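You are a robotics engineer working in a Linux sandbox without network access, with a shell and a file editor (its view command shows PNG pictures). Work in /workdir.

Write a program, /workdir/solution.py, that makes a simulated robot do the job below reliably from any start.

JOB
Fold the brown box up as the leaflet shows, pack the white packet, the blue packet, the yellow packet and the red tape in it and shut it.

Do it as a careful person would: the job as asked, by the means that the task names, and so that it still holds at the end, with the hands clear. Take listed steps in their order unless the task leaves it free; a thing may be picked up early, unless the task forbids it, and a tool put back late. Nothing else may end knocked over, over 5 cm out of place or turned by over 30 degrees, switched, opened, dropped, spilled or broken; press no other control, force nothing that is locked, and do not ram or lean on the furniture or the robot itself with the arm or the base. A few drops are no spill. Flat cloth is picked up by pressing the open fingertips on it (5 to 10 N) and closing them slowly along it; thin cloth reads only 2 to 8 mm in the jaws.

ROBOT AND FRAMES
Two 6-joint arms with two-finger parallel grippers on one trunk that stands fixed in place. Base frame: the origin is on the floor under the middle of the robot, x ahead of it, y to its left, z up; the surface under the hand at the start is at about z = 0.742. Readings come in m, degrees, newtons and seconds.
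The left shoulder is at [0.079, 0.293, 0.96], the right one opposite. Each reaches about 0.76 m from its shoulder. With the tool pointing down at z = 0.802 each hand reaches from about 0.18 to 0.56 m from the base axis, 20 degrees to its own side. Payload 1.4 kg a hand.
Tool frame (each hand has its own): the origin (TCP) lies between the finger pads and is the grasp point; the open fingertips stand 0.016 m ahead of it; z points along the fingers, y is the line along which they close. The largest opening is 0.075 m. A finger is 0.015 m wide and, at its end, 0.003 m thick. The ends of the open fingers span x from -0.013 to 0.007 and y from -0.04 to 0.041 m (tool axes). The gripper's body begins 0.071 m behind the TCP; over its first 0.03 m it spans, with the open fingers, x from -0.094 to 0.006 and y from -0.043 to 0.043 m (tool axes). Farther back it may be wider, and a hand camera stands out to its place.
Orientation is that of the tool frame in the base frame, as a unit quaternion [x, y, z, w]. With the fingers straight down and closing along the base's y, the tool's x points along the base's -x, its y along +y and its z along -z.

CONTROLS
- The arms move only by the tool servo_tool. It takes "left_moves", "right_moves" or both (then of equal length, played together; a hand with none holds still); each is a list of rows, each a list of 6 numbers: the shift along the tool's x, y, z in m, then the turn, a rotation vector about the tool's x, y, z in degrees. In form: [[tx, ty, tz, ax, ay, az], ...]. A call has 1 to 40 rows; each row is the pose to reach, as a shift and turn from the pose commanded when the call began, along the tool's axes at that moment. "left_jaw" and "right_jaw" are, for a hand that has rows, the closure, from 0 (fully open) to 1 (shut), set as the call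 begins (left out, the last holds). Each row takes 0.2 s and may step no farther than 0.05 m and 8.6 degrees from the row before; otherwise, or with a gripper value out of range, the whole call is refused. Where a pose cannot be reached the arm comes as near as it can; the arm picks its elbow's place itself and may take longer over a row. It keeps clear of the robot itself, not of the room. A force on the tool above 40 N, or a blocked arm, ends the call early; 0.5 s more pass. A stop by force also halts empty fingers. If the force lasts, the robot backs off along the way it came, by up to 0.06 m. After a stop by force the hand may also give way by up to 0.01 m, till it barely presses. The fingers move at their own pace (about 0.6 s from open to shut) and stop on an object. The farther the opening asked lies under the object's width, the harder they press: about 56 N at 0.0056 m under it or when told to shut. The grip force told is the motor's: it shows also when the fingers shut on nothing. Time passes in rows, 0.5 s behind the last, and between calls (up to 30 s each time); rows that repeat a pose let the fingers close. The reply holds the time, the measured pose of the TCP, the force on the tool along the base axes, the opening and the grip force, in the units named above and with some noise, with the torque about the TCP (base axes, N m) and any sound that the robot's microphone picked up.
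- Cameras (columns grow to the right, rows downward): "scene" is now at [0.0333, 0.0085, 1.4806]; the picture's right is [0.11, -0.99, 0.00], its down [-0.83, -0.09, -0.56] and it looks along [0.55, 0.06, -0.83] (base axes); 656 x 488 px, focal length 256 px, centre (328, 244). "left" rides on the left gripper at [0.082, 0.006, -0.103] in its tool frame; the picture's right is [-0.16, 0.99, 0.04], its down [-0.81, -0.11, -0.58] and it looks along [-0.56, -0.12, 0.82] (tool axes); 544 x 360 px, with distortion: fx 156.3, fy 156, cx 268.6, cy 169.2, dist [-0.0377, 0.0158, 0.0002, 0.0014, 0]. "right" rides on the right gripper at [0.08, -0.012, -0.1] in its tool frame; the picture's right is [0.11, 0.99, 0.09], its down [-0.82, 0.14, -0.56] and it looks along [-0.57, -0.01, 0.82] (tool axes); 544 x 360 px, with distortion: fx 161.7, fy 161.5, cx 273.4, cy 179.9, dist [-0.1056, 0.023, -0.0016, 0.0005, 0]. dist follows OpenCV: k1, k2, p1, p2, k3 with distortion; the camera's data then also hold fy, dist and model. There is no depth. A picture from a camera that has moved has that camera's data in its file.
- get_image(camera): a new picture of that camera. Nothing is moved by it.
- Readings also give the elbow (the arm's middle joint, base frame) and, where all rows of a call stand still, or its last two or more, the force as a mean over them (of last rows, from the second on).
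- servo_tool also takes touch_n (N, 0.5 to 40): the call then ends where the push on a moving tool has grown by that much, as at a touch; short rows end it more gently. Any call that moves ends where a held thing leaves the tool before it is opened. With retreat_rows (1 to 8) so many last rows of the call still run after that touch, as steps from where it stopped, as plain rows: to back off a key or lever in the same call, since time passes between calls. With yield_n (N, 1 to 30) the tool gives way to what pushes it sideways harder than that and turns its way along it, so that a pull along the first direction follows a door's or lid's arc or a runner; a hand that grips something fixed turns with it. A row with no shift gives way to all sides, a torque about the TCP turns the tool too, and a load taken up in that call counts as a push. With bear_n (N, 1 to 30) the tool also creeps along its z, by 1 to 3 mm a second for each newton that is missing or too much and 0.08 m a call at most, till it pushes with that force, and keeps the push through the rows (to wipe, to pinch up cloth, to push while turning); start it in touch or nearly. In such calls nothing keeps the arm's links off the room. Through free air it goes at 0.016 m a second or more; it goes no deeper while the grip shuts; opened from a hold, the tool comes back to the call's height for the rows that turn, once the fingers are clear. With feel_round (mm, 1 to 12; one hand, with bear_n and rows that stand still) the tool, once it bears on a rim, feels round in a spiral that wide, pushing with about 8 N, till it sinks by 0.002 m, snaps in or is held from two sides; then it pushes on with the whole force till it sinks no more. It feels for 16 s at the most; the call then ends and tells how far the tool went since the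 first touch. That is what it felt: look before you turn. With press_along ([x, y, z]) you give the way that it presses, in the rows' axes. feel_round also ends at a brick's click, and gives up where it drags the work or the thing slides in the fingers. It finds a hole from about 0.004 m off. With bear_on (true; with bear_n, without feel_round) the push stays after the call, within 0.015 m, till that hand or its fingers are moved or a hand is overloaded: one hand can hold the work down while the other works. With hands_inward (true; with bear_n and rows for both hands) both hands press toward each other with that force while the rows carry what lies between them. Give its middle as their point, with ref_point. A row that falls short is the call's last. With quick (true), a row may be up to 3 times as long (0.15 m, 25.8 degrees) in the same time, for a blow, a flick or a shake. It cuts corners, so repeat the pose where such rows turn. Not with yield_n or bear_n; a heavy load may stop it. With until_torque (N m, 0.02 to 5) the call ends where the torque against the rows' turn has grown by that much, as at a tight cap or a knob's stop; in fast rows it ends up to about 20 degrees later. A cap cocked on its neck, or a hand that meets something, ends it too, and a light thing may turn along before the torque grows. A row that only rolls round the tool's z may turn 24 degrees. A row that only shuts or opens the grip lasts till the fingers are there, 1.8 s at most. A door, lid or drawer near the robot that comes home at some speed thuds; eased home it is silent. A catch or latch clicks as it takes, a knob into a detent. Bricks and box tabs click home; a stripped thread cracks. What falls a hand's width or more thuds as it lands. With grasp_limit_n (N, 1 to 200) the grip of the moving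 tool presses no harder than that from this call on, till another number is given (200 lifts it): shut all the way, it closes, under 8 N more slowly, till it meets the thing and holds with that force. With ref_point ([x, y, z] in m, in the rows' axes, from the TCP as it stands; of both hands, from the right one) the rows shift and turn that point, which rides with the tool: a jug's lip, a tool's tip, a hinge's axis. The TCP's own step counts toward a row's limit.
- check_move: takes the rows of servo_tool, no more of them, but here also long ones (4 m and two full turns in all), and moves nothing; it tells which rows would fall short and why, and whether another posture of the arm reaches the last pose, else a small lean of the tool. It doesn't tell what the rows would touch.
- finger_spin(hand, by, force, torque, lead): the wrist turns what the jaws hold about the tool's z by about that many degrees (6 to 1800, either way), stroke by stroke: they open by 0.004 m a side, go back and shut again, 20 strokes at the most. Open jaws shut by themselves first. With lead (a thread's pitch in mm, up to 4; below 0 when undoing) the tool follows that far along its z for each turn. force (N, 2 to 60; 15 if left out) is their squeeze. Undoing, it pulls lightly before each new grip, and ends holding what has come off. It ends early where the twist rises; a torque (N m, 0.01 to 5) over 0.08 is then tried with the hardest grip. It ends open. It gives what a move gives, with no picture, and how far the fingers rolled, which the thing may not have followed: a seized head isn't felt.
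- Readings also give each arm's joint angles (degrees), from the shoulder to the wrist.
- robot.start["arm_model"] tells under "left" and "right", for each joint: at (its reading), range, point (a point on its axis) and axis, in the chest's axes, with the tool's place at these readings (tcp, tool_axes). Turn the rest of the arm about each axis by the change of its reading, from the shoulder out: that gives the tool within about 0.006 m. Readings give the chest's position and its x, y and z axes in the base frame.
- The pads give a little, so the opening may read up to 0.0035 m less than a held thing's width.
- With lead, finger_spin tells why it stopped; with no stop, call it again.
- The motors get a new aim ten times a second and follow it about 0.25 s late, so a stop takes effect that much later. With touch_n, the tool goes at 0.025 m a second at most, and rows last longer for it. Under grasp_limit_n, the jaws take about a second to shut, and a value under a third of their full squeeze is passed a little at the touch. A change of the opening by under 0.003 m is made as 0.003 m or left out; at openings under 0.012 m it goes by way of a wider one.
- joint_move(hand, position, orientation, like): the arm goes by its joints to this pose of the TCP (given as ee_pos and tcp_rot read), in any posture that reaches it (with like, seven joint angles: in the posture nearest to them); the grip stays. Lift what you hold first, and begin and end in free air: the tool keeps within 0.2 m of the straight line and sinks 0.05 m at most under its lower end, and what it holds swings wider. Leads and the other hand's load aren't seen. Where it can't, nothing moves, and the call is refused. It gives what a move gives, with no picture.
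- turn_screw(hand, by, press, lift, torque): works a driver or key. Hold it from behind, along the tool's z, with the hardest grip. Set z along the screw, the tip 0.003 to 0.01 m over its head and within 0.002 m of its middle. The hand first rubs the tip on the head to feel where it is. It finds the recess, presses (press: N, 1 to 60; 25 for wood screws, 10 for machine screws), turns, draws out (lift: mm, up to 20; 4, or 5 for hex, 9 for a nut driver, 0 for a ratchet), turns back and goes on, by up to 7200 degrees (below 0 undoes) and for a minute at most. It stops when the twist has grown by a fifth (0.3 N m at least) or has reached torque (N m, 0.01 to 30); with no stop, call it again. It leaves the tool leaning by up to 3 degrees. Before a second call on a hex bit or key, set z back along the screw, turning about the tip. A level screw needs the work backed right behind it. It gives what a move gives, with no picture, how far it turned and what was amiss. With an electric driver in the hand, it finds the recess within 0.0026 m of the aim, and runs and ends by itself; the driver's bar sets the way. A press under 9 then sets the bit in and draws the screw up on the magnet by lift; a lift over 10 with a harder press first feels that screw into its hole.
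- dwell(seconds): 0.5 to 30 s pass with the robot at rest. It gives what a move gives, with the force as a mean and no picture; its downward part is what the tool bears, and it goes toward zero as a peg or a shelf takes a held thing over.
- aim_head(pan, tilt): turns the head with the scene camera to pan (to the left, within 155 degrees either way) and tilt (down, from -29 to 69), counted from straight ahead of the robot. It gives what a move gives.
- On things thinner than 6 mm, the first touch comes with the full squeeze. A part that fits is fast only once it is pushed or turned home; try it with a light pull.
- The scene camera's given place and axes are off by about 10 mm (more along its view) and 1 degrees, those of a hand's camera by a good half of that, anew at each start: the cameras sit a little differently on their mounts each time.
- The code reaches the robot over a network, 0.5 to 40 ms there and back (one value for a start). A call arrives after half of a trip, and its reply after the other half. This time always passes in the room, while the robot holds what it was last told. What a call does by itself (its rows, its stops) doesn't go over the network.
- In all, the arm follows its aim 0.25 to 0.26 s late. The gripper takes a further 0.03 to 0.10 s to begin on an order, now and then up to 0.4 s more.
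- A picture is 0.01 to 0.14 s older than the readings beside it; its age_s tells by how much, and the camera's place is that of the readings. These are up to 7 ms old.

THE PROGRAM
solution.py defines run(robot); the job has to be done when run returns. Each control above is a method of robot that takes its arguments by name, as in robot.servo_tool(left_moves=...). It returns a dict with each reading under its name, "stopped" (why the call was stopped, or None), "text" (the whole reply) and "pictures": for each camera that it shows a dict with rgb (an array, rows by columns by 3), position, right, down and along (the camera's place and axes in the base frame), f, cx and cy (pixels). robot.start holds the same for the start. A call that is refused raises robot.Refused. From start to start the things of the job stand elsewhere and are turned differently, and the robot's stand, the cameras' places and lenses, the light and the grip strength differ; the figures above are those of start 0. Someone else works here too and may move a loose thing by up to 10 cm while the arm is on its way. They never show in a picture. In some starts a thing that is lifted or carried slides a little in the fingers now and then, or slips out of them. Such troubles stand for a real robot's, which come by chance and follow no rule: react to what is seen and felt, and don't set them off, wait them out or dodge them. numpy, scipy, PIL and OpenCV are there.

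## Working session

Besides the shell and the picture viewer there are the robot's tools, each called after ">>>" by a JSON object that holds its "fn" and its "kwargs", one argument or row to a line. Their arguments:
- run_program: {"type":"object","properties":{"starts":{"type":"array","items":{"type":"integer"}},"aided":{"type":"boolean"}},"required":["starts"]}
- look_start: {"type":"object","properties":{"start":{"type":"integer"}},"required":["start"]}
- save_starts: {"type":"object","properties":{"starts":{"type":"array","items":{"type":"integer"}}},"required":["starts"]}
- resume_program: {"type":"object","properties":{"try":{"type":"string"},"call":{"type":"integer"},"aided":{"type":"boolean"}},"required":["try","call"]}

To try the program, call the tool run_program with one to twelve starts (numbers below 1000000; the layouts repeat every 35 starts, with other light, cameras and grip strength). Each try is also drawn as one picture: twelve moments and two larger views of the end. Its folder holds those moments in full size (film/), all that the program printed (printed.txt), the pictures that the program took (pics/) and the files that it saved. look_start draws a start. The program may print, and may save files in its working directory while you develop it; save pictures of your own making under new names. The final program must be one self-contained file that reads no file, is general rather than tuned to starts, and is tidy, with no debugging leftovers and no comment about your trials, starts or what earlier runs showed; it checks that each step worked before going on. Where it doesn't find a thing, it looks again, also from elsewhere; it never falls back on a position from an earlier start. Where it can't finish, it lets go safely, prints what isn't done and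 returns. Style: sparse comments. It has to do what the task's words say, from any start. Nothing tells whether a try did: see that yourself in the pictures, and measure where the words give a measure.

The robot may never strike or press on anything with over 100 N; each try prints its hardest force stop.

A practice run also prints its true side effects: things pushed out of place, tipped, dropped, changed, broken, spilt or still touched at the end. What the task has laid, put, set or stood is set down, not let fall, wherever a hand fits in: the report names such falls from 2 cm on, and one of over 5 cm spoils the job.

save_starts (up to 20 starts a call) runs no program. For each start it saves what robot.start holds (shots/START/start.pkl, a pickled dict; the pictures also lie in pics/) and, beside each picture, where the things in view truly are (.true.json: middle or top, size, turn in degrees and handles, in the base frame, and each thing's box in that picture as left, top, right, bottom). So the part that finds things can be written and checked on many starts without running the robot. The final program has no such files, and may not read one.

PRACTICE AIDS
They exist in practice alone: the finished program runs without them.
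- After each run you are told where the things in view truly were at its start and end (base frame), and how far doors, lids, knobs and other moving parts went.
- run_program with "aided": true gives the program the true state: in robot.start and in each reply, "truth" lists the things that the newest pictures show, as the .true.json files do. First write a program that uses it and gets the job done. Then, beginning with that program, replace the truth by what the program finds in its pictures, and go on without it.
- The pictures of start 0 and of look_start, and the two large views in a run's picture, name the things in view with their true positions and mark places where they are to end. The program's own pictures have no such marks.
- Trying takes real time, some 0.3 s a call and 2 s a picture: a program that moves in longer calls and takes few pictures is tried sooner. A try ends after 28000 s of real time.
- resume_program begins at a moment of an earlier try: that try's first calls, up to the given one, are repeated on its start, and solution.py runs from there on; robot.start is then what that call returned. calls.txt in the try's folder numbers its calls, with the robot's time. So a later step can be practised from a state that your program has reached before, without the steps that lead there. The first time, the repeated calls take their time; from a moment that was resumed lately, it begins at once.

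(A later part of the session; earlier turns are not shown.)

```bash
cd /workdir/dev; cat fold.py
```

```text
from watch import *

# ---------------------------------------------------------------- folding

SIDES = ("left side", "right side")
FRONT = family("front wall") | {"left front ear", "right front ear"}
COVER = ("back wall", "lid", "flap")
CREASED = {"front wall": 10, "wall top": 51, "inner wall": 8}
NUDGED = {"left front ear": 125, "right front ear": 125}
# The inner fingertip's way (mm out from the front crease and up), the hand's tilt, the inner wall's bend, and newtons in and down.
ROLL = ((-27, 66, -44, 60, 3, 1), (-30, 61, -35, 70, 2, 3), (-32, 56, -24, 82, 2, 5), (-32.5, 50, -17, 94, 1, 7), (-32.5, 42, -10, 110, 1, 7),
        (-32.5, 33, 0, 125, 1, 6), (-32.5, 23, 0, 136, 0, 5), (-32.5, 13, 0, 145, 0, 4))
SPRING = 0.6  # the share of its bend that a crease keeps


class Folder(Watcher):
    """Each move is a generator: it plans up to its yield, raising NoWay if it can't, and acts after it."""

    def stroke(self, name, held):
        """Bends a panel on, to the held angle at most: one fingertip pins the card behind the crease, the other takes the panel along."""
        _, length, angle = self.box.crease(name)
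        pin = (-min(length + 7, 67 - length * cosd(angle)), CARD / 2)
        held = min(held, 50 - 2.5 * pin[0], 115 if name in SIDES else 180)
        depth = CARD / 2 - np.dot([sind(held), -cosd(held)], pin)
        low, share, press = (-3.5 - min(self.whim, 0.5) * 1.5, 0.08, 31) if angle < 9 else (0, 0, 25)
        touched, nudged = (STANDING, NUDGED) if name in STANDING else ({name, PANELS[name].parent}, {})

        def end(way):
            if held < 90 + way.tilt:
                return way.tilt, length * cosd(held - way.tilt) - pin[0] * cosd(way.tilt)
            width = max(depth / sind(180 - held + way.tilt), -pin[0] - 24)
            return np.degrees(np.arcsin(depth / width)) + held - 180, width

        def path(way):
            start = way.at(pin, low, 75, press, share)
            bends = ((length * cosd(angle) - pin[0] - 2, angle + 1.2 * way.tilt), (end(way)[1], held))[:1 + (angle > 20)]
            return [start.backed(0.025 + length * sind(angle) * MM), start, way.at(pin, 0, 75).backed(0.075)] + \
                [way.at(pin, way.tilt, width, press).but(box=self.box.bent({name: self.box.angles[name] + bend - angle, **nudged}))
                 for width, bend in bends]

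        places = (0, -15, 15, -30, 30) if "wing" in name else (0, -22, 22, -36, 36, -50, 50)
        ways = self.straddles(name, places, (0, -12, 12, -22, 22, -30, 30), (30, 26, 22))
        if low:  # The outer finger must not catch on the table's edge in place of the card's.
            ways = [way for way in ways if abs(self.on_table(apply(way.hinge, np.r_[way.along, length, 0] * MM)) - 0.004) > 0.012]
            for way in ways:
                way.cost += (abs(way.lean) > 15) / 2
        way = first(self.ranked(ways, path, {"floor", *touched}), "the " + name)
        yield way

        def tilt_to(tilts, closer, **options):
            width = arm.opening / MM
            self.go(arm, *(way.at(pin, tilt, max(width - closer / 2, narrowest), press, -0.01, 0.003 * tilt) for tilt in tilts),
                    jaws={arm: max(width - closer, narrowest) * MM}, **options); self.say('tilt', way)
            return narrowest + 1.5 < arm.opening / MM < width - 1.5

        arm, (last, narrowest) = way.arm, end(way)
        self.park(self.other(arm))
        self.land(arm, *way.path[:2]); self.say('press', way)
        width = length * cosd(angle) - pin[0]
        jaws = {arm: (width - 11) * MM}
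        self.go(arm, way.at(pin, low, width, press, share, drag=-low), jaws=jaws, grasp_limit_n=16 if low else 11, wait=6); self.say('squeeze', way)
        if low:  # A flat panel is lifted by friction alone, and its edge creeps off the pad unless that is done quickly.
            self.go(arm, *(way.at(pin, tilt, min(width, arm.opening / MM), min(press, 39 - tilt / 2), drag=-low * (tilt < 20)) for tilt in [low] * 5 + [*np.linspace(3.5, way.tilt, 6)]),
                    jaws=jaws, grasp_limit_n=22); self.say('break', way)
            press = 24
        else:
            tilt_to(np.linspace(3, way.tilt, 8), 14, grasp_limit_n=11)
        for _ in range(6 * (angle > 20)):
            if not tilt_to([way.tilt] * 2, 11, grasp_limit_n=11 if arm.opening > -pin[0] * MM else 15):
                break
        width = arm.opening / MM
        tilt = last if width < narrowest + 3 else way.tilt
        self.go(arm, way.at(pin, tilt, width, press, 0.3 * (tilt < way.tilt), 0.1), jaws=None, wait=32); self.say('held', way)
        for share, force in ((0.15, 12), (0.5, 6), (0.75, 0)):
            self.go(arm, way.at(np.add(pin, (0, 3 * (not force))), tilt * (1 - share), width + share * (75 - width), force), grasp_limit_n=200)
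        self.go(arm, way.path[2])
        self.watch({name: self.box.angles[name] + min(20, SPRING * held - angle)})

    def lay_over(self, name, held):
        """Pinches a raised side's edge and presses it over."""
        def pinch(way, bend, opening=0, load=1):
            tilt = np.clip(bend - 90, 0, way.tilt)
            tip = np.array([[cosd(bend), cosd(tilt)], [sind(bend), sind(tilt)]]) @ [length - 10 - 4 * abs(sind(way.lean)), -opening / 2]
            press = load * np.interp(bend, (70, 90, 130, 150), (0, 9, 17, 22))
            return way.at(tip, tilt, opening, press).but(box=self.box.bent({name: bend}))

        def path(way):
            start, end = pinch(way, angle, 32, 0), pinch(way, 95, 26, 0)
            return [start.backed(0.04), start, pinch(way, angle, 0, 0), pinch(way, 120), pinch(way, held), end, end.backed(0.04)]

        _, length, angle = self.box.crease(name)
        ways = self.straddles(name, (0, -25, 25, -50, 50), (0, -12, 12, -22, 22, -30, 30), (28, 22, 16))
        way = first(self.ranked(ways, path, family(name)), "the " + name)
        yield way

        arm = way.arm
        self.park(self.other(arm))
        self.travel(arm, way.path[0])
        self.go(arm, way.path[1])
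        self.settle(arm, arm.goal)
        self.go(arm, Stance(arm.goal), grasp_limit_n=38, wait=6); self.say('pinch', way)
        for bends in np.split(np.linspace(angle, held, 21), 3):
            radius = np.hypot(*apply(invert(way.hinge), arm.pose[:3, 3])[1:]) / MM
            if arm.opening < 0.0015 or radius > length + 2:
                raise Setback(f"the {name} slips from the fingers")
            self.go(arm, *(pinch(way, bend) for bend in bends), grasp_limit_n=38 if bends[0] < 80 else 25); self.say('over', way)
        self.dwell(7); self.say('held', way)
        self.go(arm, *(pinch(way, 95 + (held - 95) * load, 0, load) for load in np.linspace(0.9, 0, 10)), jaws=None); self.say('back', way)
        self.go(arm, way.path[-2], grasp_limit_n=200, wait=3)
        self.go(arm, way.path[-1])
        self.watch({name: SPRING * held})

    def fold_ear(self, name, held):
        """Pushes an ear round its crease while the other hand holds the box down."""
        hinge, _, angle = self.box.crease(name)
        point = (-3 * np.sign(hinge[2, 0]), 46)

        def push(way, bend, force=0.0):
            return way.against(self.box.bent({name: bend}), name, point, force)

        def path(way):
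            stances = [push(way, bend) for bend in np.linspace(angle - 15, held, 6)]
            return [stances[0].shifted(0.045 * UP).but(box=None), *stances, push(way, 0.45 * held).shifted(0.045 * UP)]

        ways = self.pokes(hinge[:3, 3])
        for way in ways:
            way.cost += max(0, 1 + 2 * way.axes[:, 0] @ hinge[:3, 1]) + ((way.arm is self.left) != ("front" in name))
        spots = list(product((0, -35, 35), (255, 200, 125) if "front" in name else (-122, -175, -60)))
        way, pin = first(self.pinned(self.ranked(ways, path, {name}), spots, 12), "the " + name)
        yield way, pin

        arm = way.arm
        self.park(arm)
        self.land(pin.arm, pin.path[0], pin.path[-1])
        self.travel(arm, way.path[0])
        self.go(arm, way.path[1]); self.say('start', arm)
        self.go(arm, *[push(way, bend, bend / 120) for bend in np.linspace(angle - 15, held, 24)[1:]])
        self.dwell(7); self.say('held', arm)
        self.go(arm, *[push(way, bend) for bend in np.linspace(held, 0.45 * held, 10)[1:]], way.path[-1])
        self.leave(pin.arm, pin.path[0])
        self.park(pin.arm)
        self.watch({name: SPRING * held})

    def behind(self, way, wall, mark, opening, force=0.0):
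        """The outer pad against the front wall or the panels on it, its tip level with a mark that far (mm) from the floor."""
        bends = np.cumsum([wall, self.box.angles["wall top"], self.box.angles["inner wall"]])
        ends = np.cumsum([0] + [PANELS[name].length for name in STANDING])
        chain = np.vstack([[0, 0], np.cumsum(np.diff(ends)[:, None] * np.c_[cosd(bends), sind(bends)], 0)])
        profile = np.vstack([[np.interp(mark, ends, line) for line in chain.T], chain[ends > mark]])
        across, back = turn(way.tilt * UP)[:2, :2].T
        tip = across * (np.max(profile @ across) + CARD / 2) + back * (profile[0] @ back)
        tip += back * max(0, 3 - tip[1]) / back[1]
        push = way.hinge[:3, :3] @ turn(135 * EX) @ unit(np.r_[0, profile[np.argmax(profile @ across)]]) * force
        return way.at(tip - across * opening, way.tilt, opening).but(push=push, box=self.box.bent({"front wall": wall}))

    def raise_front(self):
        """Lifts the inner wall's edge, so that the front wall's crease gives, while the other hand holds the floor down."""
        def path(way):
            start = self.behind(way, wall, 92, 30).shifted(0.008 * way.hinge[:3, 1])
            end = self.behind(way, 42, 92, 50).shifted(0.012 * way.hinge[:3, 1])
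            return [start.backed(0.04), start, *(self.behind(way, bend, 92, 50, 4) for bend in np.linspace(wall, 76, 8)), end, end.backed(0.04)]

        wall = self.box.angles["front wall"]
        ways = self.straddles("front wall", (0, -25, 25, -50), (0, -12, 12, -24), (-36, -42))
        way, pin = first(self.pinned(self.ranked(ways, path, STANDING), list(product((0, 35), (10, -20, 35))), 18), "the inner wall")
        yield way, pin

        arm = way.arm
        self.park(pin.arm)
        self.travel(arm, way.path[0])
        self.land(pin.arm, pin.path[0], pin.path[-1])
        self.go(arm, way.path[1])
        self.settle(arm, arm.goal); self.say('under', way)
        self.go(arm, way.path[2].but(push=-3 * way.hinge[:3, 1]), speed=0.02, wait=1); self.say('under', way)
        self.go(arm, *way.path[2:-2], speed=0.04)
        self.dwell(7); self.say('held', way)
        self.go(arm, *way.path[-2:])
        self.leave(pin.arm, pin.path[0])
        self.park(pin.arm)
        self.watch({"front wall": 42})

    def crease_top(self):
        """Clamps the wall's top flat with the inner wall and tilts both, so that the first of its two creases gives first."""
        def clamp(way, bend, load=0.0):
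            wall, bend = np.interp(bend, (-50, 0, 42), (86, 36, 2)), max(bend, 0)
            box = self.box.bent({"front wall": wall, "wall top": 0.85 * bend, "inner wall": 0.15 * bend, **NUDGED})
            tip = turn(wall * UP)[:2, :2] @ [np.interp(bend, (40, 100), (46, 49)), CARD / 2]
            press = np.interp(bend, (50, 80), (25, 20)) * load
            return way.at(tip, wall + bend - 90, np.interp(bend, (0, 40, 100), (3, 6, 3)), press, 0.2, 0.4 * load).but(box=box)

        def loose(way, box, angle, height):
            crease = apply(invert(way.hinge) @ box.frames["wall top"], PANELS["wall top"].hinge[:3, 3])[1:] / MM
            return way.at(crease + turn(angle * UP)[:2, :2] @ [height, 18], angle - 90, 30).but(box=box)

        def path(way):
            start, end = loose(way, self.box, slope, -5), loose(way, self.box.bent(CREASED), 72, 8)
            return [start.backed(0.08), start, *(clamp(way, bend, bend > 0) for bend in (36 - slope, 0, 42, 80, 88 + way.tilt)), end, end.backed(0.07)]

        slope = self.box.angles["front wall"] + self.box.crease("inner wall")[2] / 2
        ways = self.straddles("front wall", (0, -12, 12, -26, 26, -42, 42), (0, -10, 10, -20, 20, -28, 28), (5,))
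        way = first(self.ranked(ways, path, STANDING), "the inner wall")
        yield way

        arm = way.arm
        self.park(self.other(arm))
        self.travel(arm, way.path[0])
        self.go(arm, way.path[1])
        self.settle(arm, arm.goal); self.say('around', way)
        self.go(arm, way.path[2], jaws={arm: 0}, grasp_limit_n=200, wait=3); self.say('clamp', way)
        self.go(arm, *(clamp(way, bend, np.clip(bend / 14, 0, 1)) for bend in np.linspace(36 - slope, 42, 16)), jaws=None, wait=6); self.say('flat', way)
        if (arm.pose - arm.goal)[2, 3] > 0.01:
            raise Setback("the front wall doesn't go down")
        self.go(arm, *(clamp(way, bend, 1) for bend in np.linspace(34, 88 + way.tilt, 18)), jaws=None); self.say('bend', way)
        self.dwell(8); self.say('held', way)
        self.go(arm, *(clamp(way, 70 + (18 + way.tilt) * load, load) for load in np.linspace(0.85, 0.2, 6)), jaws=None); self.say('back', way)
        self.go(arm, clamp(way, 75).but(opening=0.02), wait=3)
        self.go(arm, *way.path[-2:])
        self.watch(CREASED)

    def roll_front(self):
        """One finger stands the front wall up and backs it, the other turns the inner wall down."""
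        def path(way):
            start = self.behind(way, wall, 40, 75).shifted(0.008 * way.hinge[:3, 1])
            stances = [self.behind(way, bend, 40, 75) for bend in np.linspace(wall, 86, 7)]
            stances += [self.behind(way, 86, 40, opening) for opening in (69, 63, 57, 51, 45)]
            for *tip, tilt, bend, drag, press in ROLL:
                box = self.box.bent({"front wall": 90, "wall top": min(0.8 * bend, 90), "inner wall": max(0.2 * bend, bend - 90)})
                stances.append(way.at(tip, tilt, 38, press, drag=drag).but(box=box))
            return [start.shifted(0.06 * way.hinge[:3, 1] + 0.06 * UP), start, *stances, stances[-1].backed(0.07)]

        wall = self.box.angles["front wall"]
        ways = self.straddles("front wall", (0, -25, 25, -45), (0, -12, 12, -24), (-46,), [self.left])
        way, pin = first(self.pinned(self.ranked(ways, path, FRONT | {"floor"}), list(product((0, 35), (0, 20))), 22), "the front wall")
        yield way, pin

        arm, self.clicks = way.arm, 0
        self.park(pin.arm)
        self.travel(arm, way.path[0])
        self.land(pin.arm, pin.path[0], pin.path[-1])
        self.go(arm, way.path[1], grasp_limit_n=200)
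        for stance in way.path[2:14]:
            self.insist(arm, stance, 11, "the front wall"); self.say('lift', way)
        for stance in way.path[14:-1]:
            self.go(arm, stance, speed=0.03, wait=2); self.say('roll', way)
            if (arm.pose - arm.goal)[2, 3] > 0.02:
                raise Setback("the inner wall jams")
        self.insist(arm, stance, 13, "the inner wall"); self.say('more', way)
        self.box = self.box.bent(STANDING)
        self.squeeze_front(way)
        self.leave(pin.arm, pin.path[0])
        self.park(arm)
        self.watch(STANDING)

    def squeeze_front(self, way):
        """Presses the walls' feet together, then rubs the inner wall down so that its tabs enter their slots."""
        def around(height, opening=0, press=0):
            return way.at((-8.5, height), 0, 10, press, 0.5).but(opening=opening * MM)

        arm = way.arm
        self.go(arm, around(12), grasp_limit_n=200, wait=5); self.say('squeezed', way)
        for limit in (12, 9, 7, 5):
            self.go(arm, around(8, 0, 8), grasp_limit_n=limit, wait=5); self.say('eased', way)
        self.go(arm, around(6), jaws=None)
        self.go(arm, around(6, 30), grasp_limit_n=200, wait=3); self.say('open', way)
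        self.lift_off(arm, around(6, 30).backed(0.07))

    def mend_front(self):
        """Squeezes the standing front walls once more."""
        def path(way):
            return [way.at((-20, 12), 0, 32).backed(distance) for distance in (0.07, 0)]

        way = first(self.ranked(self.straddles("front wall", (0, -25, 25), (0, -12, 12, -24, 24)), path, FRONT | {"floor"}), "the front wall")
        yield way

        self.park(self.other(way.arm))
        self.travel(way.arm, way.path[0])
        self.go(way.arm, way.path[1])
        self.squeeze_front(way)
        self.watch(STANDING)

    def lock_front(self, along):
        """Presses the tabs home, with the fingertips' edge across the wall's top."""
        def path(way):
            stance = Stance(frame(apply(self.box.pose, np.array([along, -92, 55]) * MM), way.axes), 0, -28 * UP)
            return [stance.shifted(0.035 * UP), stance]

        ways = [way for arm in self.arms for way in self.squared(arm, (-5, -15, -25), spins=(90, -90))]
        way = first(self.ranked(ways, path, FRONT), "the front wall's top")
        yield way

        self.park(self.other(way.arm))
        self.land(way.arm, *way.path); self.say('ridge', way.arm)
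        self.go(way.arm, way.path[1].but(push=-31 * UP), wait=20); self.say('ridge', way.arm)
        self.leave(way.arm, way.path[0])
        self.watch(STANDING)

    def raise_back(self):
        """Draws the back wall up by the taut lid, so that its crease gives first, and then pushes both over."""
        def bent(total):
            lid = max(total - 90, min(total / 4, 10))
            return self.box.bent({"back wall": total - lid, "lid": lid, "flap": np.interp(total, (30, 80), (70, 50))})

        def pull(way):
            def grip(bend, force=0.0):
                box = self.box.bent({"back wall": bend, "lid": 0, "flap": self.box.angles["flap"] + 4})
                return way.around(box, "flap", 18).but(push=box.frames["lid"][:3, :3] @ [0, force, force / 4])

            start, end = way.around(self.box, "flap", 18, 24), grip(way.tilt)
            return [start.backed(0.04), start, way.around(self.box, "flap", 18),
                    *(grip(bend, 4) for bend in np.linspace(self.box.angles["back wall"], way.tilt, 7)[1:]),
                    end, end.but(opening=0.03), end.but(opening=0.03).backed(0.04)]

        def push(way, total):
            reach = np.interp(total, (10, 25, 50, 80), (170, 165, 160, 70))
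            return way.against(bent(total), "lid", (way.along, reach), palm=True).but(box=bent(total + 6))

        def shove(way):
            start = push(way, 12).shifted(0.02 * self.box.pose[:3, 1])
            return [start.backed(0.05), start] + [push(way, total) for total in (12, 25, 50, 80, 100, 120)] + [push(way, 50).backed(0.05)]

        pulls = self.straddles("flap", (0, 30, -30), (0, -15, 15, -30, 30), (60, 50, 42), [self.right])
        puller = first(self.ranked(pulls, pull, family("lid")), "the flap")
        shoves = [way for along in (0, 40) for way in self.squared(self.right, (-40, -34), along=along)]
        pusher = first(self.ranked(shoves, shove, family("back wall")), "the lid")
        pin = first(self.pins(puller, list(product((0, 35), (-45, -25, -60))), 16, puller.path[3:-3:2] + pusher.path[-3:-1]), "the box's floor")
        yield puller, pusher, pin

        arm = self.right
        self.park(pin.arm)
        self.travel(arm, puller.path[0])
        self.land(pin.arm, pin.path[0], pin.path[-1])
        self.go(arm, puller.path[1])
        self.go(arm, puller.path[2], wait=3); self.say('pinch', arm)
        self.go(arm, *puller.path[3:-3], speed=0.05)
        self.dwell(7); self.say('drawn', arm)
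        for stance in puller.path[-3:]:
            self.go(arm, stance, wait=1)
        self.box = bent(25)
        self.travel(arm, pusher.path[0])
        self.go(arm, *pusher.path[1:3], speed=0.04); self.say('under', arm)
        self.go(arm, *[push(pusher, total) for total in range(15, 121, 5)])
        self.dwell(7); self.say('held', arm)
        self.go(arm, *[push(pusher, total) for total in range(115, 45, -5)], pusher.path[-1])
        self.box = self.box.bent({"back wall": 42, "lid": 13})
        self.leave(pin.arm, pin.path[0])
        self.park(arm)
        self.watch({"back wall": 42, "lid": 13, "flap": 55})

    def shut(self):
        """One hand pushes the lid over; the other is first a stop before the box, then tucks the flap in."""
        def bent(total, flap=55):
            wall = np.interp(total, (0, 64, 125), (0, 45, 90))
            return self.box.bent({"back wall": wall, "lid": total - wall, "flap": flap})

        def push(way, total, force=0.0):
            reach = np.interp(total, (50, 80, 150), (160, 66, 60)) if total < 150 else 52 / sind(total - 90)
            stance = way.against(bent(total), "lid", (way.along, reach), force, True, 0.075 if total < 153 else 0.066)
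            return stance if total < 140 else stance.but(push=-force * UP)

        def tuck(way, total, flap):
            box, upward = bent(total, flap), way.axes[:, 1] * np.sign(way.axes[2, 1])
            return Stance(frame(apply(box.frames["flap"], [way.along * MM, 0.361, -0.0015]) + upward * 0.0375, way.axes), 0.075, box=box)

        def pushes(way):
            return [push(way, start).backed(0.05), *(push(way, total, 2) for total in (start, 80, 110, 140, 167)),
                    push(way, 180, 12), push(way, 180).backed(0.05)]

        def stops(way):
            stance = way.at(apply(self.box.pose, [way.along * MM, -0.102, -0.002]), 8)
            return [stance.backed(0.07).but(box=bent(140)), stance.but(box=bent(140))]

        def tucks(way):
            return [tuck(way, 152, 50).backed(0.045), tuck(way, 154, 55), tuck(way, 159, 92), tuck(way, 167.5, 101)]

        start = 40 if self.box.angles["back wall"] + self.box.angles["lid"] < 92 else 80
        touched = set(SIZES) | family("back wall")
        lid, stop, flap = first(((lid, stop, flap) for along in (0, 25)
                                 for lid in self.ranked(self.squared(self.right, (-36,), (0, 8, -8), along=along), pushes, touched)
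                                 for flap in islice(self.ranked(self.squared(self.left, (25, 32, 40), (0, 10, -10), along=along), tucks, touched | FRONT, lid.path[4:6]), 1)
                                 for stop in self.ranked(self.squared(self.left, (35, 42, 28), along=along), stops, touched | FRONT | {"floor"}, lid.path[4:5])),
                                "the lid")
        yield lid, stop, flap

        def both(upper, lower, angle, press=0.0):
            force = np.clip(self.left.push + 0.8 * self.left.lack(), -np.r_[5, 5, 2, 0, 0, 0], np.r_[5, 5, 1, 0, 0, 0])
            upper, lower = push(lid, upper, press), tuck(flap, lower, angle)
            paths = {self.right: [(upper.pose, upper.push - force * [1, 1, 0, 0, 0, 0])], self.left: [(lower.pose, force)]}
            stopped = self.move(paths, speed=0.03, wait=1)["stopped"]; self.say('both', self.left)
            return not stopped and gap(self.left.pose, lower.pose)[0] < 0.011

        self.park(self.right)
        self.land(self.left, *stop.path)
        self.travel(self.right, lid.path[0])
        self.go(self.right, *[push(lid, total, np.interp(total, (78, 135), (0, 2))) for total in np.linspace(start, 140, 20)], speed=0.06); self.say('round', self.right)
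        self.leave(self.left, stop.path[0])
        self.watch({"back wall": 87, "lid": 42, "flap": 55}, still=True)
        self.go(self.right, *[push(lid, total, 3) for total in (140, 146, 152)], speed=0.04)
        self.go(self.right, push(lid, 156, 3), speed=0.04, wait=2); self.say('lid', self.right)
        self.watch({"back wall": 90, "lid": 63, "flap": self.box.angles["flap"]}, still=True)
        rest = self.box.angles["flap"]
        self.travel(self.left, tuck(flap, 152, rest - 6).backed(0.045))
        self.go(self.left, tuck(flap, 152, rest - 6), tuck(flap, 154, rest))
        steps = [(154, 159, angle) for angle in (*np.arange(rest + 3, 92, 6), 92, 92)] + [(total - 3, total, 92) for total in (162, 165, 167.5)]
        tucked = all(both(*step) for step in steps + [(165, 167.5, angle) for angle in range(95, 108, 3)] + [(169, 168, 107, 5)])
        away = Stance(self.left.pose, 0.075).shifted(0.006 * UP - 0.01 * self.box.pose[:3, 1])
        self.go(self.left, away, away.backed(0.05), speed=0.04); self.say('away', self.left)
        if tucked:
            self.go(self.right, *[push(lid, total, 5) for total in (174, 177, 180)], push(lid, 180, 12), speed=0.03, wait=10); self.say('press', self.right)
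            self.go(self.right, push(lid, 180), push(lid, 180).shifted(0.004 * (UP + self.box.pose[:3, 1])), lid.path[-1], speed=0.02)
            self.box = bent(180, 87)
        else:
            self.park(self.left)
            self.go(self.right, *[push(lid, total) for total in range(155, 75, -10)], push(lid, 80).backed(0.05))
            self.box = self.box.bent({"back wall": 54, "lid": 44, "flap": 60})
        self.park(self.right)
        self.watch({name: self.box.angles[name] for name in COVER})

    def press_lid(self):
        """Presses the lid down on the walls."""
        def path(way):
            stance = way.at(way.place, 14)
            return [stance.shifted(0.06 * UP), stance]

        way = first(self.ranked(self.pokes(apply(self.box.pose, [0, -0.06, 0.053])), path, {*PANELS, *SIZES}), "the lid")
        yield way

        self.park(self.other(way.arm))
        self.land(way.arm, *way.path); self.say('pressed', way.arm)
        self.dwell(4)
        self.leave(way.arm, way.path[0])
        self.watch({name: self.box.angles[name] for name in COVER})
```

```bash
cd /workdir/dev; cat watch.py; cat brief.py; cat last.sh
```

```text
from plan import *

# ---------------------------------------------------------------- looking

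INSIDE = np.array([[-70, -68], [70, 76]])  # mm of the floor that the wings and the flap leave free
STANDING = {"front wall": 90, "wall top": 90, "inner wall": 90}
LOCKED = dict.fromkeys([*STANDING, "left side", "right side", "left front ear", "right front ear"], 90)


class Watcher(Planner):
    def __init__(self, robot):
        super().__init__(robot)
        self.things, self.tints, self.lenses, self.unsettled = {}, {}, {}, set()

    def packed(self, thing):
        local = apply(invert(self.box.pose), thing.cloud)[:, :2] / MM
        return np.all(local > INSIDE[0] - 9) and np.all(local < INSIDE[1] + 9)

    def place(self, box):
        """Takes the box to be elsewhere, with what is in it."""
        motion = box.pose @ invert(self.box.pose)
        self.things = {name: thing.moved(motion) if self.packed(thing) else thing for name, thing in self.things.items()}
        self.box = box

    def vantages(self, arm, points, region, low, high):
        """Free poses in a region, with their postures, from which a hand's camera sees most of some points."""
        random, cloud = np.random.default_rng(0), np.vstack([self.clutter(), self.box.cloud()])
        others = [self.shape(self.other(arm), self.parked(self.other(arm)), 0.075)]
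        for tries in range(8000):
            place = apply(region, random.uniform(low, high))
            heading = np.degrees(np.arctan2(*(place - arm.points[0])[1::-1]))
            pitch, lean, roll = random.uniform([-55, -40, -95], [15, 40, 95])
            pose = frame(place, turn(heading * UP) @ turn(pitch * EY) @ turn(lean * EX) @ turn(roll * UP) @ DOWN)
            seen = apply(invert(pose @ arm.bracket), points)
            x, y = (seen[:, :2] / np.maximum(seen[:, 2:], 1e-3)).T
            if np.mean((np.abs(x) < 1.5) & (y > -0.95) & (y < np.where(np.abs(x) > 0.9, 0.8, 0))) > 0.62 - tries / 50000:
                angles, margin = arm.inverse(pose)
                if margin > 6 and self.room(arm, angles, 0.075, cloud, cloud, others) > 1.3:
                    yield angles, pose

    def survey_poses(self, arm):
        """Poses that show the blank to the hand's camera with the joints set as differently as may be."""
        edge = apply(self.box.pose, rim(OUTLINE, 15)[0] * MM)
        found = list(islice(self.vantages(arm, edge, self.box.pose, [-0.1, -0.3, 0.09], [0.18, 0.3, 0.18]), 80))
        chosen = found[:1]
        while len(chosen) < min(7, len(found)):
            chosen.append(max(found, key=lambda f: min(np.linalg.norm((f[0] - c[0]) / [20, 25, 30, 25, 25, 60]) for c in chosen)))
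        return [pose for _, pose in sorted(chosen, key=lambda c: c[0][5])]

    def find_table(self, view):
        near = self.box.pose @ frame([-0.22, 0.08, -CARD / 2 * MM], turn(180 * UP))
        leaflet, score = seek(view, 5 * np.log(view.rgb.min(2) + 10), LEAFLET, near, (150, 280, 39), STAND)
        table, _ = seek(view, 3 * np.log(view.rgb.sum(2) + 30), TABLE, leaflet @ frame([-0.355, 0, 0]), (30, 30, 3))
        log('table %.2f %.2f' % (score, _), six(table), six(invert(table) @ leaflet))  #D
        self.furnish(table, leaflet)

    def furnish(self, table, leaflet):
        """Sets up what the arms keep clear of: the leaflet and whatever may stand beyond the table's ends."""
        self.table = table
        self.leaflet = apply(leaflet @ STAND, corners(np.linspace(-210, 210, 29), np.linspace(0, 307, 21), [0]) * MM)
        beyond = corners(range(-150, 500, 20), [sign * y for sign in (1, -1) for y in (435, 455, 480, 505, 540, 580)], [0])
        beyond[:, 2] = np.clip(np.abs(beyond[:, 1]) - 425, 15, 80)
        self.beyond = apply(table, beyond * MM)

    def find_blank(self):
        for pan, tilt in ((-15, 60), (5, 55), (-30, 52)):
            self.robot.aim_head(pan=pan, tilt=tilt)
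            view = self.look()
            warmth = 15 * (view.rgb[..., 0] - view.rgb[..., 2]) / (view.rgb.sum(2) + 30)
            box, score = seek(view, warmth, OUTLINE, frame([0.45, 0, 0.7435], turn(180 * UP)), (300, 480, 180))
            log('blank %.2f' % score)  #D
            if score > 0.4:
                self.box = Carton(box)
                self.find_table(view)
                return view
        raise Failed("the box's blank is not in sight")

    def survey(self):
        """Finds the blank and uses it as a target to calibrate the arms and cameras. Tells whether that worked."""
        views, box = [self.find_blank()], self.box.pose
        for arm in self.arms:
            for pose in self.survey_poses(arm):
                self.travel(arm, Stance(pose, 0.075))
                views.append(self.look(arm))
            self.park(arm)
        views.append(self.look())
        for reaches in ((30, 25, 16, 10, 6, 3, 2), (12, 6, 3, 2, 2)):
            traced = [(view, trace) for view in views if (trace := trace_blank(view, box, reaches if view.arm else (5, 3, 2)))]
            if sum(view.arm is None for view, _ in traced) < 2:
                return False
            self.head, box, misses = calibrate(self.arms, box, traced)
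            for view in views:
                view.pose = view.placed(self.head)
        self.box = Carton(box)
        self.find_table(views[0])
        for arm in self.arms:
            arm.goal = arm.pose
        for camera in ("scene", "left", "right"):
            own = [view for view in views if view.camera == camera]
            self.tints[camera], self.lenses[camera] = tints(own, self.box, self.table), min(own, key=lambda view: view.hidden.sum())
        log('survey', len(traced), np.abs(misses).max(1), box[:3, 3] * 1000, turn_vector(box[:3, :3]))  #D
        return all(sum(view.arm is arm and np.abs(miss).max() < 8 for (view, _), miss in zip(traced, misses)) > 2 for arm in self.arms)

    def evidence(self, arm=None):
        view = self.look(arm)
        return Evidence(view, self.table, self.tints[view.camera])

    def peek(self, points, merit, earlier):
        """Looks at some points from the best new place, if any has merit."""
        found, middle = [], frame(points.mean(0))
        for arm in self.arms:
            view, ready = copy(self.lenses[arm.name]), self.out(arm)
            for _, pose in islice(self.vantages(arm, points, middle, [-0.17, -0.17, 0.06], [0.1, 0.17, 0.17]), 80):
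                view.pose = pose @ arm.bracket @ arm.mount
                novelty = min(0.15, *(gap(view.pose, each.view.pose)[0] for each in earlier)) / 0.15
                found.append((merit(view) * novelty * (1 + ready), arm, pose))
        for worth, arm, pose in sorted(found, key=lambda entry: -entry[0])[:5]:
            if worth > 0.02:
                with suppress(NoWay):
                    self.park(self.other(arm))
                    self.travel(arm, Stance(pose, 0.075))
                    return [self.evidence(arm)]
        return []

    def watch(self, angles=(), still=False):
        """Sees how the box and the things are now. The angles are those expected of the creases just worked on."""
        angles = dict(angles)
        fixed = LOCKED if self.clicks and self.box.bent(angles).angles["inner wall"] > 60 else {}
        expected = self.box.bent({**angles, **fixed})
        names = [name for name, panel in PANELS.items() if name not in fixed and (name in angles or "ear" in name and angles.get(panel.parent, 0) > 80)]
        evidence = [self.evidence(arm) for arm in self.arms if self.out(arm) and not arm.push.any()] + [self.evidence()]
        for peeks in range(4):
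            fit = Fit(evidence, expected).run(names, fixed)
            if fit.agreed < 0.62:
                fit = max(fit, Fit(evidence, expected).roam().run(names, fixed), key=lambda each: each.score(each.box))
            unsure = sorted((name for name in fit.leads if fit.doubt(name) > 4.5 + 1.5 * peeks), key=fit.doubt)
            self.watched(fit, evidence, expected, names, fixed, unsure)  #D
            self.place(fit.box)
            if still or peeks == 3 or fit.agreed > 0.62 and len(evidence) > 1 and not unsure:
                break
            if unsure and fit.agreed > 0.62:
                more = self.peek(self.box.cloud(unsure)[::8], lambda view: sum(sharpness(view, self.box, name) ** 0.5 for name in unsure) ** 2, evidence)
            else:
                more = self.peek(self.box.cloud(["floor"])[::8], lambda view: edges(view, self.box)[2].mean(), evidence)
            if not more:
                break
            evidence += more
        if fit.agreed < 0.4 and not still:
            raise Failed("the box is not to be seen as it should be")
        return self.spot(self.sightings(evidence), self.things)

    def sightings(self, evidence):
        return [Sighting(each, self.table, self.box, [self.leaflet] + [self.box.cloud([name]) for name in PANELS]) for each in evidence]

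    def spot(self, sightings, names, tumbled=False):
        """Finds things, first where they were. Gives the names of those that are seen."""
        free = cdist(apply(self.table, GRID.reshape(-1, 3))[:, :2], self.leaflet[::2, :2]).min(1).reshape(GRID.shape[:2]) > 0.025
        seen = set()
        for name in names:
            thing, finds = self.things.get(name), []
            if thing:
                place = six(invert(self.table) @ thing.pose)[[0, 1, 5]] * [MM, MM, 1]
                finds = [(locate(sightings, thing, place, (6, 3, 1.5)), 0.45)]
                if finds[0][0].shown < 0.5 and self.packed(thing) and not tumbled:
                    continue
            if not thing or finds[0][0].fit < 0.8:
                faces = [np.take(SIZES[name], order) for order in ((0, 1, 2), (0, 2, 1), (1, 2, 0))[:3 if tumbled else 1]]
                places = [*likely_places(sightings, name, free), *(find.place for find, _ in finds)]
                finds += [(locate(sightings, Thing(name, np.eye(4), size), place), 0.62) for size in faces for place in places]
            find, least = max(finds, key=lambda entry: entry[0].fit - entry[1] - 9 * (entry[0].shown < 0.5 or entry[0].colour < 0.1))
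            if find.fit > least and find.shown >= 0.5 and find.colour >= 0.1:
                seen.add(name)
                now = Thing(name, self.table @ frame(find.place * [1, 1, 0], turn(find.place[2] * UP)), find.size)
                if PANELS["floor"].outside(apply(invert(self.box.pose), now.pose[:3, 3]) / MM) < 0:
                    now = now.moved(frame(CARD * MM * UP))
                if not thing or find.shown > 1.8 or np.any(np.greater(gap(thing.pose, now.pose), (0.005, 8))):
                    self.things[name] = now
            self.spotted(name, find, name in seen)  #D
        return seen

    def census(self):
        """Looks for all the things, if need be from several places. Gives the names of those that are not found."""
        def merit(view):
            local = apply(invert(view.pose), points)
            steepness = (view.pose[2, 3] - self.table[2, 3]) / np.linalg.norm(local, axis=1)
            return np.mean(view.shows(local) * (sample(view.hidden, view.pixels(local)) == 0) * steepness ** 2)

        self.park(*self.arms)
        sightings = self.sightings([self.evidence()])
        missing = set(SIZES) - self.spot(sightings, SIZES)
        places = [self.things[name].pose for name in self.things if name in missing]
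        for place in places + [self.box.pose] + [self.table @ frame(place) for place in corners((0.1, 0.28), (0.3, 0, -0.25), [0])]:
            if not missing:
                break
            points = apply(place, corners((-0.05, 0, 0.05), (-0.05, 0, 0.05), [0.02]))
            sightings += self.sightings(self.peek(points, merit, sightings))
            missing -= self.spot(sightings, missing, True)
        return missing
import sys,glob,re
# one line per run of moves
for d in sorted(glob.glob(f'/workdir/runs/{sys.argv[1]}*')):
    out=[];last=None;prev=l=''
    for k in open(d+'/log.txt'):
        prev=' see' in l and ' see' in k and k.split()[1]>l.split()[1]; l=k.rstrip()
        m=re.match(r'(\d+) ([a-z_]+) ?([a-z ]*)',l)
        if m:
            key=m.group(2)+' '+m.group(3).strip()
            if key!=last: out.append(f'| {m.group(1)} '+(m.group(2) if m.group(2) not in('stroke','fold_ear') else '')+(' '+m.group(3)[:1] if m.group(2) in('carry','slide') else ''))
            last=key
        elif re.match(r' +\d+ see',l):
            w=l.split(); t=','.join(x for x in w[3:] if not re.match(r'[LR][FB]e=-?\d{1,1}(/|$)',x) or '!' in x) or '.'
            if float(w[2])<.62: t+=f'[{w[2]}]'
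            if prev: out[-1]='+'*(out[-1].count('+')+1)+t
            else: out.append(t)
        elif 'click' in l or 'thud' in l: out.append(re.search('heard: ([a-z, ]*)',l).group(1).upper())
        elif 'SETBACK' in l or 'lacks' in l or 'ERR' in l: out.append('<'+l.strip()[:60]+'>')
        elif l.startswith(('END','DONE')): out.append(l[:230])
    t=' '.join(out)
    if len(sys.argv)>2 and sys.argv[2] in t: t=t[t.index(sys.argv[2])-5:]
    print(d.split('/')[-1],t)
cd /workdir; d=$(ls -d runs/* | tail -1); cat $d/log.txt | cut -c1-220; python3 dev/show.py $(basename $d) $@
```

```bash
cd /workdir/dev; for s in 196 197; do echo == $s; awk '/ shut /{f=1} f' ../runs/101_start$s/log.txt | grep -v ' both:' | cut -c1-220 | head -50; done
```

```text
== 196
779 shut r(-36,0,180,0)0.9 l(35,0,180,0)1.0 l(25,0,180,0)1.0
  786 round: r 0,83,69 e0,1,-0 F3,1,4 o74.9 | box413,-18/171 B=432,-63,762/81 R=370,-53,761/43 W=380,21,762/-9 Y=456,13,761/81 bw=90 lid=44
  789 see2 0.75 bw=91/90 lid=44/44 flap=57/57 RBe=85/90 LBe=84/90
  789 spot w True fit 0.56 shown 1.9 col 0.30 [ 0.1 -2.5 -3.2]
  791 lid: r 2,75,52 e2,3,-4 F-0,0,3 o65.9 | B=431,-63,762/81 lid=68
  793 see2 0.69 bw=91/90 lid=68/68 flap=57/57
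  814 away: l 1,-78,121 e0,1,-1 F-0,-0,-0 o74.9 | box413,-19/172 flap=91
  819 see2 0.80 bw=91/88 lid=90/94 flap=99/85!?32
  821 see3 0.82 bw=91/88 lid=90/94 flap=72/85!
821 shut r(-36,0,180,0)1.0 l(35,0,180,0)1.0 l(25,0,180,0)1.0
  829 round: r 2,85,63 e2,3,-6 F-0,0,2 o74.9 | LBe=90 Lw=95 RBe=90 Rw=93 bw=88 flap=85 lid=94
  832 see2 0.59 bw=47/88! lid=40/94! flap=35/85!?7
  834 lid: r 4,78,45 e4,7,-11 F1,0,1 o65.9 |
  836 see2 0.62 bw=33/88! lid=59/94! flap=38/85!?8
  860 away: l 1,-78,124 e-1,-0,-1 F-5,1,0 o74.9 |
  865 see2 0.81 bw=91/88 lid=90/94 flap=103/85!?32
  867 see3 0.82 bw=92/88 lid=89/94 flap=72/85!
867 shut r(-36,0,180,0)1.0 l(35,0,180,0)1.0 l(25,0,180,0)1.0
  875 round: r 3,85,64 e3,3,-6 F-0,-1,0 o74.9 |
  878 see2 0.62 bw=56/88! lid=25/94! flap=51/85!?32
  880 lid: r 5,78,45 e4,6,-11 F1,-0,-1 o65.9 |
  882 see2 0.63 bw=24/88!?24 lid=59/94!?31 flap=51/85!?32
  904 away: l -0,-79,124 e-1,-1,-1 F0,0,0 o74.9 |
  910 see2 0.80 bw=92/88 lid=89/94 flap=103/85!?32
  912 see3 0.81 bw=92/88 lid=90/94 flap=72/85!
912 shut r(-36,0,180,0)1.0 l(35,0,180,0)1.0 l(25,0,180,0)1.0
  918 round: r 2,86,62 e2,4,-8 F-1,0,1 o74.9 |
  921 see2 0.78 bw=87/88 lid=94/94 flap=60/85!?6
  923 lid: r 6,79,44 e5,7,-11 F1,1,1 o65.9 |
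  925 see2 0.63 bw=22/88!?23 lid=63/94!?28 flap=60/85!?32 Lw=107/95!
  944 away: l 1,-78,123 e0,-0,-1 F1,0,-1 o74.9 |
  949 see2 0.79 POSE!-4,1/-0 bw=92/88 lid=90/94?5 flap=72/85! Lw=107/95!
  951 see3 0.78 bw=91/88 lid=89/94 flap=104/85!?32 Lw=107/95!
  953 see4 0.77 bw=93/88 lid=89/94 flap=73/85! Lw=107/95!
953 shut r(-36,0,180,0)1.0 l(35,0,180,0)1.0 l(25,0,180,0)1.0
  961 round: r 3,85,63 e3,4,-7 F-1,1,1 o74.9 | in=86
  964 see2 0.61 bw=58/88! lid=24/94!?8 flap=49/85!?32 Lw=107/95!
  966 lid: r 4,79,44 e4,7,-12 F0,0,0 o65.9 |
  968 see2 0.63 bw=25/88!?19 lid=59/94!?30 flap=49/85!?32 Lw=107/95!
  989 away: l 1,-80,126 e0,-1,0 F5,-1,-1 o74.5 |
  994 see2 0.80 bw=92/88 lid=90/94 flap=72/85! Lw=107/95!
994 shut r(-36,0,180,0)1.0 l(35,0,180,0)1.0 l(25,0,180,0)1.0
  1002 round: r 2,86,62 e2,4,-7 F0,1,-1 o74.9 |
  1005 see2 0.62 bw=46/88! lid=29/94! flap=55/85!?32 Lw=107/95!
  1007 lid: r 4,79,45 e4,7,-11 F1,-0,0 o65.9 |
  1009 see2 0.63 bw=47/88! lid=40/94! flap=54/85!?7 Lw=107/95!
  1029 away: l 2,-81,123 e-0,-2,-0 F1,-1,-1 o74.9 |
  1034 see2 0.78 bw=91/88 lid=91/94 flap=71/85! Lw=107/95!
END 1034 Failed("the lid doesn't stay shut") {} [('work', 2288), ('close', 2281)]
DONE 1038 2128.6
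== 197
795 shut r(-36,8,180,0)0.5 l(35,0,180,0)1.0 l(25,0,180,0)1.0
  802 round: r 1,84,71 e1,2,0 F2,1,2 o75.0 | box441,-3/-173 B=408,-50,746/-82 LBe=90 R=402,20,745/45 W=475,40,747/7 Y=480,-41,746/-172 bw=90 lid=44
  805 see2 0.78 bw=90/90 lid=44/44 flap=56
  807 lid: r 0,75,52 e0,3,-5 F-0,-1,2 o66.0 | flap=55 lid=70
  809 see2 0.79 bw=89/90 lid=72/70 flap=53/55
  809 spot w False fit 0.37 shown 1.1 col 0.57 [ 4.5 -5.  -3. ]
  818 away: l -0,-105,158 e2,-8,-8 F-2,-2,-2 o74.7 | box437,36/-172 B=404,-13,746/-82 LBe=90 R=398,56,745/46 W=472,77,747/7 Y=477,-4,746/-172 bw=89 flap=98 lid=34
  822 see1 0.77 moved0,-35/1 bw=47/48 lid=42/38 flap=77/84?6
  825 see2 0.48 POSE!-1,31/1 fw=48?8 bw=49/48 lid=48/38! flap=70/84! Lw=82/97!?7
  827 see3 0.74 moved-2,-39/-0 bw=46/48 lid=40/38 flap=80/84
827 shut r(-36,8,180,0)0.8 l(35,0,180,0)1.0 l(25,0,180,0)1.0
  833 round: r 4,82,67 e4,-0,-4 F-0,0,3 o75.0 | box437,37/-173 B=404,-11,746/-82 LBe=89 R=398,58,745/45 W=472,78,747/7 Y=477,-3,746/-173 bw=83 lid=62
  836 see2 0.76 moved0,7/0 bw=89/83 lid=56/62 flap=83/84
  836 spot y True fit 0.45 shown 1.2 col 0.56 [ 0.6  7.5 -1.2]
  838 lid: r 4,74,51 e4,2,-6 F1,0,2 o66.0 | LBe=90 W=472,77,747/7 bw=88 flap=84 lid=72
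  840 see2 0.76 moved0,-7/-0 bw=86/88 lid=74/72 flap=82/84
  840 spot w False fit -0.14 shown 1.7 col 0.15 [-3.7 -3.2 -0.8]
  856 away: l -0,-78,123 e-0,-1,-1 F0,0,-1 o75.0 | flap=85 lid=76
  861 see2 0.77 bw=74/84! lid=77/65! flap=69/84!
861 shut r(-36,0,180,0)0.9 l(35,0,180,0)1.0 l(25,0,180,0)1.0
  866 round: r 2,82,75 e2,0,6 F-0,2,4 o75.0 | box438,41/-173 B=405,-8,746/-82 LBe=89 R=399,61,745/45 Rw=95 W=473,81,747/7 Y=477,1,746/-173 bw=80 lid=59
  869 see2 0.81 POSE!-1,-4/-0 bw=78/80 lid=60/59 flap=82/84
  869 spot y True fit 0.58 shown 1.2 col 0.59 [-4.2  6.7  2.4]
  871 lid: r 2,74,50 e2,3,-6 F1,1,2 o66.0 | LBe=90 Lw=96 W=473,80,747/7 Y=477,0,746/-173 bw=88 flap=83 lid=76
  873 see2 0.70 moved-1,9/0 POSE!-1,4/0 bw=106/88! lid=56/76! flap=95/83!
  879 away: l 1,-81,160 e0,-1,-1 F-1,1,-1 o75.0 | bw=85 lid=74
  883 see1 0.77 bw=53/51 lid=45/48 flap=84/82?10
  886 see2 0.78 bw=51/51 lid=48/48 flap=79/82
886 shut r(-36,0,180,0)0.9 l(35,0,180,0)1.0 l(25,0,180,0)1.0
  891 round: r 2,83,76 e2,1,7 F-0,1,4 o75.0 | LBe=90 RBe=90 Rw=94 W=473,81,747/7 Y=477,1,746/-173 bw=80 fw=90 lid=59
  894 see2 0.80 POSE!-1,-4/-0 bw=78/80 lid=60/59 flap=79/82
  894 spot y True fit 0.49 shown 1.2 col 0.53 [-3.8  7.2  3.9]
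  896 lid: r 3,74,49 e3,3,-6 F1,0,3 o66.0 | LBe=89 Lw=95 RBe=89 Rw=93 W=473,80,747/7 Y=477,0,746/-173 bw=87 lid=77
  898 see2 0.71 moved-0,8/1 bw=106/87! lid=56/77! flap=95/82!
  904 away: l -1,-82,159 e-0,-1,-1 F0,0,-1 o74.7 | bw=85 lid=74
  908 see1 0.75 bw=58/52 lid=42/49 flap=85/81?10
  910 see2 0.78 bw=52/52 lid=48/49 flap=78/81
910 shut r(-36,0,180,0)0.9 l(35,0,180,0)1.0 l(25,0,180,0)1.0
  916 round: r 1,80,77 e1,-2,7 F-0,-0,3 o75.0 | box438,45/-173 B=405,-4,746/-82 LBe=94 Lw=94 R=399,65,745/45 RBe=93 W=473,85,747/7 Y=478,5,746/-173 bw=79 fw=90 lid=58
  919 see2 0.77 in=104/85 bw=87/80 lid=50/58 flap=79/81
  919 spot y True fit 0.56 shown 1.3 col 0.57 [-2.1  4.7  1.2]
  921 lid: r 3,72,50 e3,0,-6 F-0,-1,2 o66.0 | LBe=89 Lw=96 RBe=89 Rw=91 bw=86 lid=76
  923 see2 0.75 bw=93/86 lid=69/76 flap=79/81
  939 away: l -0,-78,122 e-0,-0,-1 F-4,1,-0 o75.0 | flap=91
  944 see2 0.83 bw=92/88 lid=86/92 flap=105/87!?32
  946 see3 0.81 bw=92/88 lid=87/92 flap=82/87?32 RBe=86/90
  948 see4 0.81 bw=91/88 lid=88/92 flap=83/87 RBe=85/90
948 press_lid l(15,0,0)1.0
  954 pressed: l 2,-63,50 e2,-3,-5 F-0,-0,13 | RBe=90 bw=88 flap=86 lid=94
  958 see2 0.84 bw=92/87 lid=84/89 flap=103/90!
```

```bash
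cd /workdir/dev; awk '/^948 /{f=1} f' ../runs/101_start197/log.txt | grep -v ' both:' | cut -c1-200 | head -20; echo; awk '/^795 /{f=1} /^827 /{f=0} f' ../runs/101_start197/log.txt | grep both | cut -c1-200; echo == 189;  awk '/ shut /{f=1} f' ../runs/101_start189/log.txt | cut -c1-200 | head -42
```

```text
948 press_lid l(15,0,0)1.0
  954 pressed: l 2,-63,50 e2,-3,-5 F-0,-0,13 | RBe=90 bw=88 flap=86 lid=94
  958 see2 0.84 bw=92/87 lid=84/89 flap=103/90!
END 958 Failed("the lid doesn't stay shut") {} [('work', 2288), ('close', 2281)]
DONE 962 2052.9

  813 both: l -4,-70,120 e-3,-5,4 F-2,-4,1 o74.5 | box443,11/-173 B=410,-36,746/-82 R=404,34,745/45 W=477,53,747/7 Y=482,-27,746/-173 flap=146 lid=44
  814 both: l -3,-69,118 e-3,-5,6 F-2,-7,4 o74.5 |
  815 both: l -3,-69,117 e-2,-7,7 F-0,-9,4 o74.3 | bw=89 flap=145 lid=45
  816 both: l -2,-67,116 e-2,-7,8 F0,-10,6 o74.3 | LBe=89 bw=85 lid=49
  817 both: l -2,-66,115 e-2,-9,8 F0,-11,5 o74.3 | W=478,53,747/7 bw=84 flap=144 lid=52
== 189
795 shut r(-36,0,180,0)0.8 l(35,0,180,0)1.0 l(25,0,180,0)1.0
  803 round: r 1,83,71 e1,1,1 F-0,1,2 o74.6 | box429,-16/177 B=388,-59,759/-93 LBe=90 R=394,12,758/67 W=469,18,760/-2 Y=446,-59,759/87 bw=90 lid=42
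  806 see2 0.70 bw=94/90 lid=40/43 flap=55 RBe=89/90?5 LBe=81/90!
  806 spot w True fit 0.53 shown 0.8 col 0.57 [ 4.2 -1.5  0.7]
  808 lid: r 3,73,52 e3,1,-4 F2,0,3 o65.8 | lid=68
  810 see2 0.73 POSE!-0,6/-0 bw=97/90 lid=63/68 flap=55/57 LBe=81/90!
  810 spot w False fit -0.07 shown 0.7 col 0.13 [ 2.9 -5.1  0.2]
  814 both: l -6,-71,121 e-6,-5,6 F-1,-4,2 o74.6 | box433,-4/177 B=393,-47,759/-93 LBe=89 R=398,24,758/67 W=473,30,760/-2 Y=451,-47,759/87 bw=87 flap=147 lid=46
  815 both: l -6,-68,119 e-5,-4,7 F-4,-6,5 o74.4 | bw=84 lid=49
  816 both: l -5,-66,119 e-4,-5,9 F-2,-9,5 o74.4 | bw=83 lid=50
  817 away: l -4,-106,164 e-0,-8,-6 F-1,-1,-2 o74.9 | box434,12/179 B=395,-33,759/-91 LBe=90 R=398,37,758/69 W=473,46,760/-1 Y=453,-32,759/89 bw=90 flap=90 lid=32
  821 see1 0.41 POSE!-1,31/1 fw=49?9 bw=50/48 lid=43/36 flap=69/82!?6
  824 see2 0.67 moved-4,-35/1 bw=48/48 lid=35/36 flap=81 LBe=88/86
824 shut r(-36,0,180,0)0.9 l(35,0,180,0)1.0 l(25,0,180,0)1.0
  834 round: r 1,83,66 e1,2,-3 F2,0,2 o74.6 | box434,14/178 B=395,-31,759/-92 LBe=89 R=399,39,758/68 W=474,47,760/-1 Y=453,-31,759/88 bw=84 lid=59
  837 see2 0.66 POSE!-2,4/1 bw=90/84 lid=52/59 flap=80
  837 spot w True fit 0.58 shown 0.8 col 0.60 [-1.   1.7  8. ]
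  837 spot y True fit 0.57 shown 0.8 col 0.61 [-0.3 -3.5 -0.3]
  839 lid: r 2,74,51 e2,2,-5 F1,1,2 o65.8 | LBe=90 bw=90 flap=82 lid=68
  841 see2 0.73 POSE!-1,5/0 bw=97/90 lid=62/68 flap=81/82
  841 spot r True fit 0.50 shown 1.2 col 0.33 [ 1.7 -3.9  0.2]
  844 both: l -0,-56,106 e-0,-1,1 F0,-0,2 o74.9 | bw=88 lid=76
  845 both: l 0,-54,103 e0,-2,-1 F2,-2,-1 o74.9 | LBe=89 bw=87 lid=78
  846 both: l 0,-52,101 e1,-1,-2 F-0,-1,-0 o74.9 | box434,13/178 B=395,-32,759/-92 bw=85 flap=91 lid=74
  847 both: l -2,-51,103 e-2,0,-1 F1,-1,0 o74.9 | Y=453,-32,759/88 flap=88 lid=70
  848 both: l -0,-52,94 e-0,1,-0 F-0,-0,0 o74.9 | bw=86 flap=84
  849 both: l -1,-53,86 e-1,1,2 F-1,-0,0 o74.9 | flap=85 lid=71
  850 both: l 0,-53,82 e0,2,6 F-0,-1,3 o74.9 | lid=72
  851 both: l 1,-52,82 e1,1,6 F0,-2,3 o74.9 | flap=84 lid=73
  852 both: l 1,-52,82 e1,-0,6 F2,-3,4 o74.9 | RBe=89 bw=85
  853 both: l 0,-51,82 e1,-1,6 F2,-3,3 o74.9 | box435,13/178 flap=86
  854 both: l -0,-45,80 e-0,3,5 F-1,-1,2 o74.9 | W=475,47,760/-1 bw=86 flap=96
  855 both: l -2,-41,77 e-1,5,2 F1,-1,1 o74.9 | B=395,-31,759/-92 Y=453,-31,759/88 flap=102
  856 both: l -2,-41,74 e-2,6,0 F0,-1,2 o74.9 | flap=103 lid=74
  857 away: l -2,-75,122 e-0,-1,-2 F3,-0,-2 o74.9 | RBe=90 bw=88 flap=81 lid=79
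  862 see2 0.78 in=100/99 bw=88 lid=61/65 flap=64/64
862 shut r(-36,0,180,0)1.0 l(35,0,180,0)1.0 l(25,0,180,0)1.0
  # 863 servo_tool stopped in row 4 (left hand): the held thing left the tool; the commanded pose is now the measured one []
  871 round: r 1,98,87 e1,17,18 F4,12,11 o74.4 | box436,16/179 B=397,-29,759/-91 LBe=99 R=401,43,758/68 RBe=98 W=476,51,760/-1 Y=455,-27,759/88 bw=65 lid=60
  874 see2 0.66 moved-5,-16/1 POSE!-3,4/0 bw=72/66 lid=53/59 flap=64 RBe=95/105! LBe=84/105!
  874 spot w True fit 0.72 shown 1.3 col 0.50 [ 1.3 -0.2  8.1]
  876 lid: r 1,74,62 e0,3,6 F2,2,4 o65.8 | box441,74/178 B=401,28,759/-92 LBe=102 R=404,99,758/68 RBe=103 W=480,107,760/-1 Y=459,28,759/88 lid=59
```

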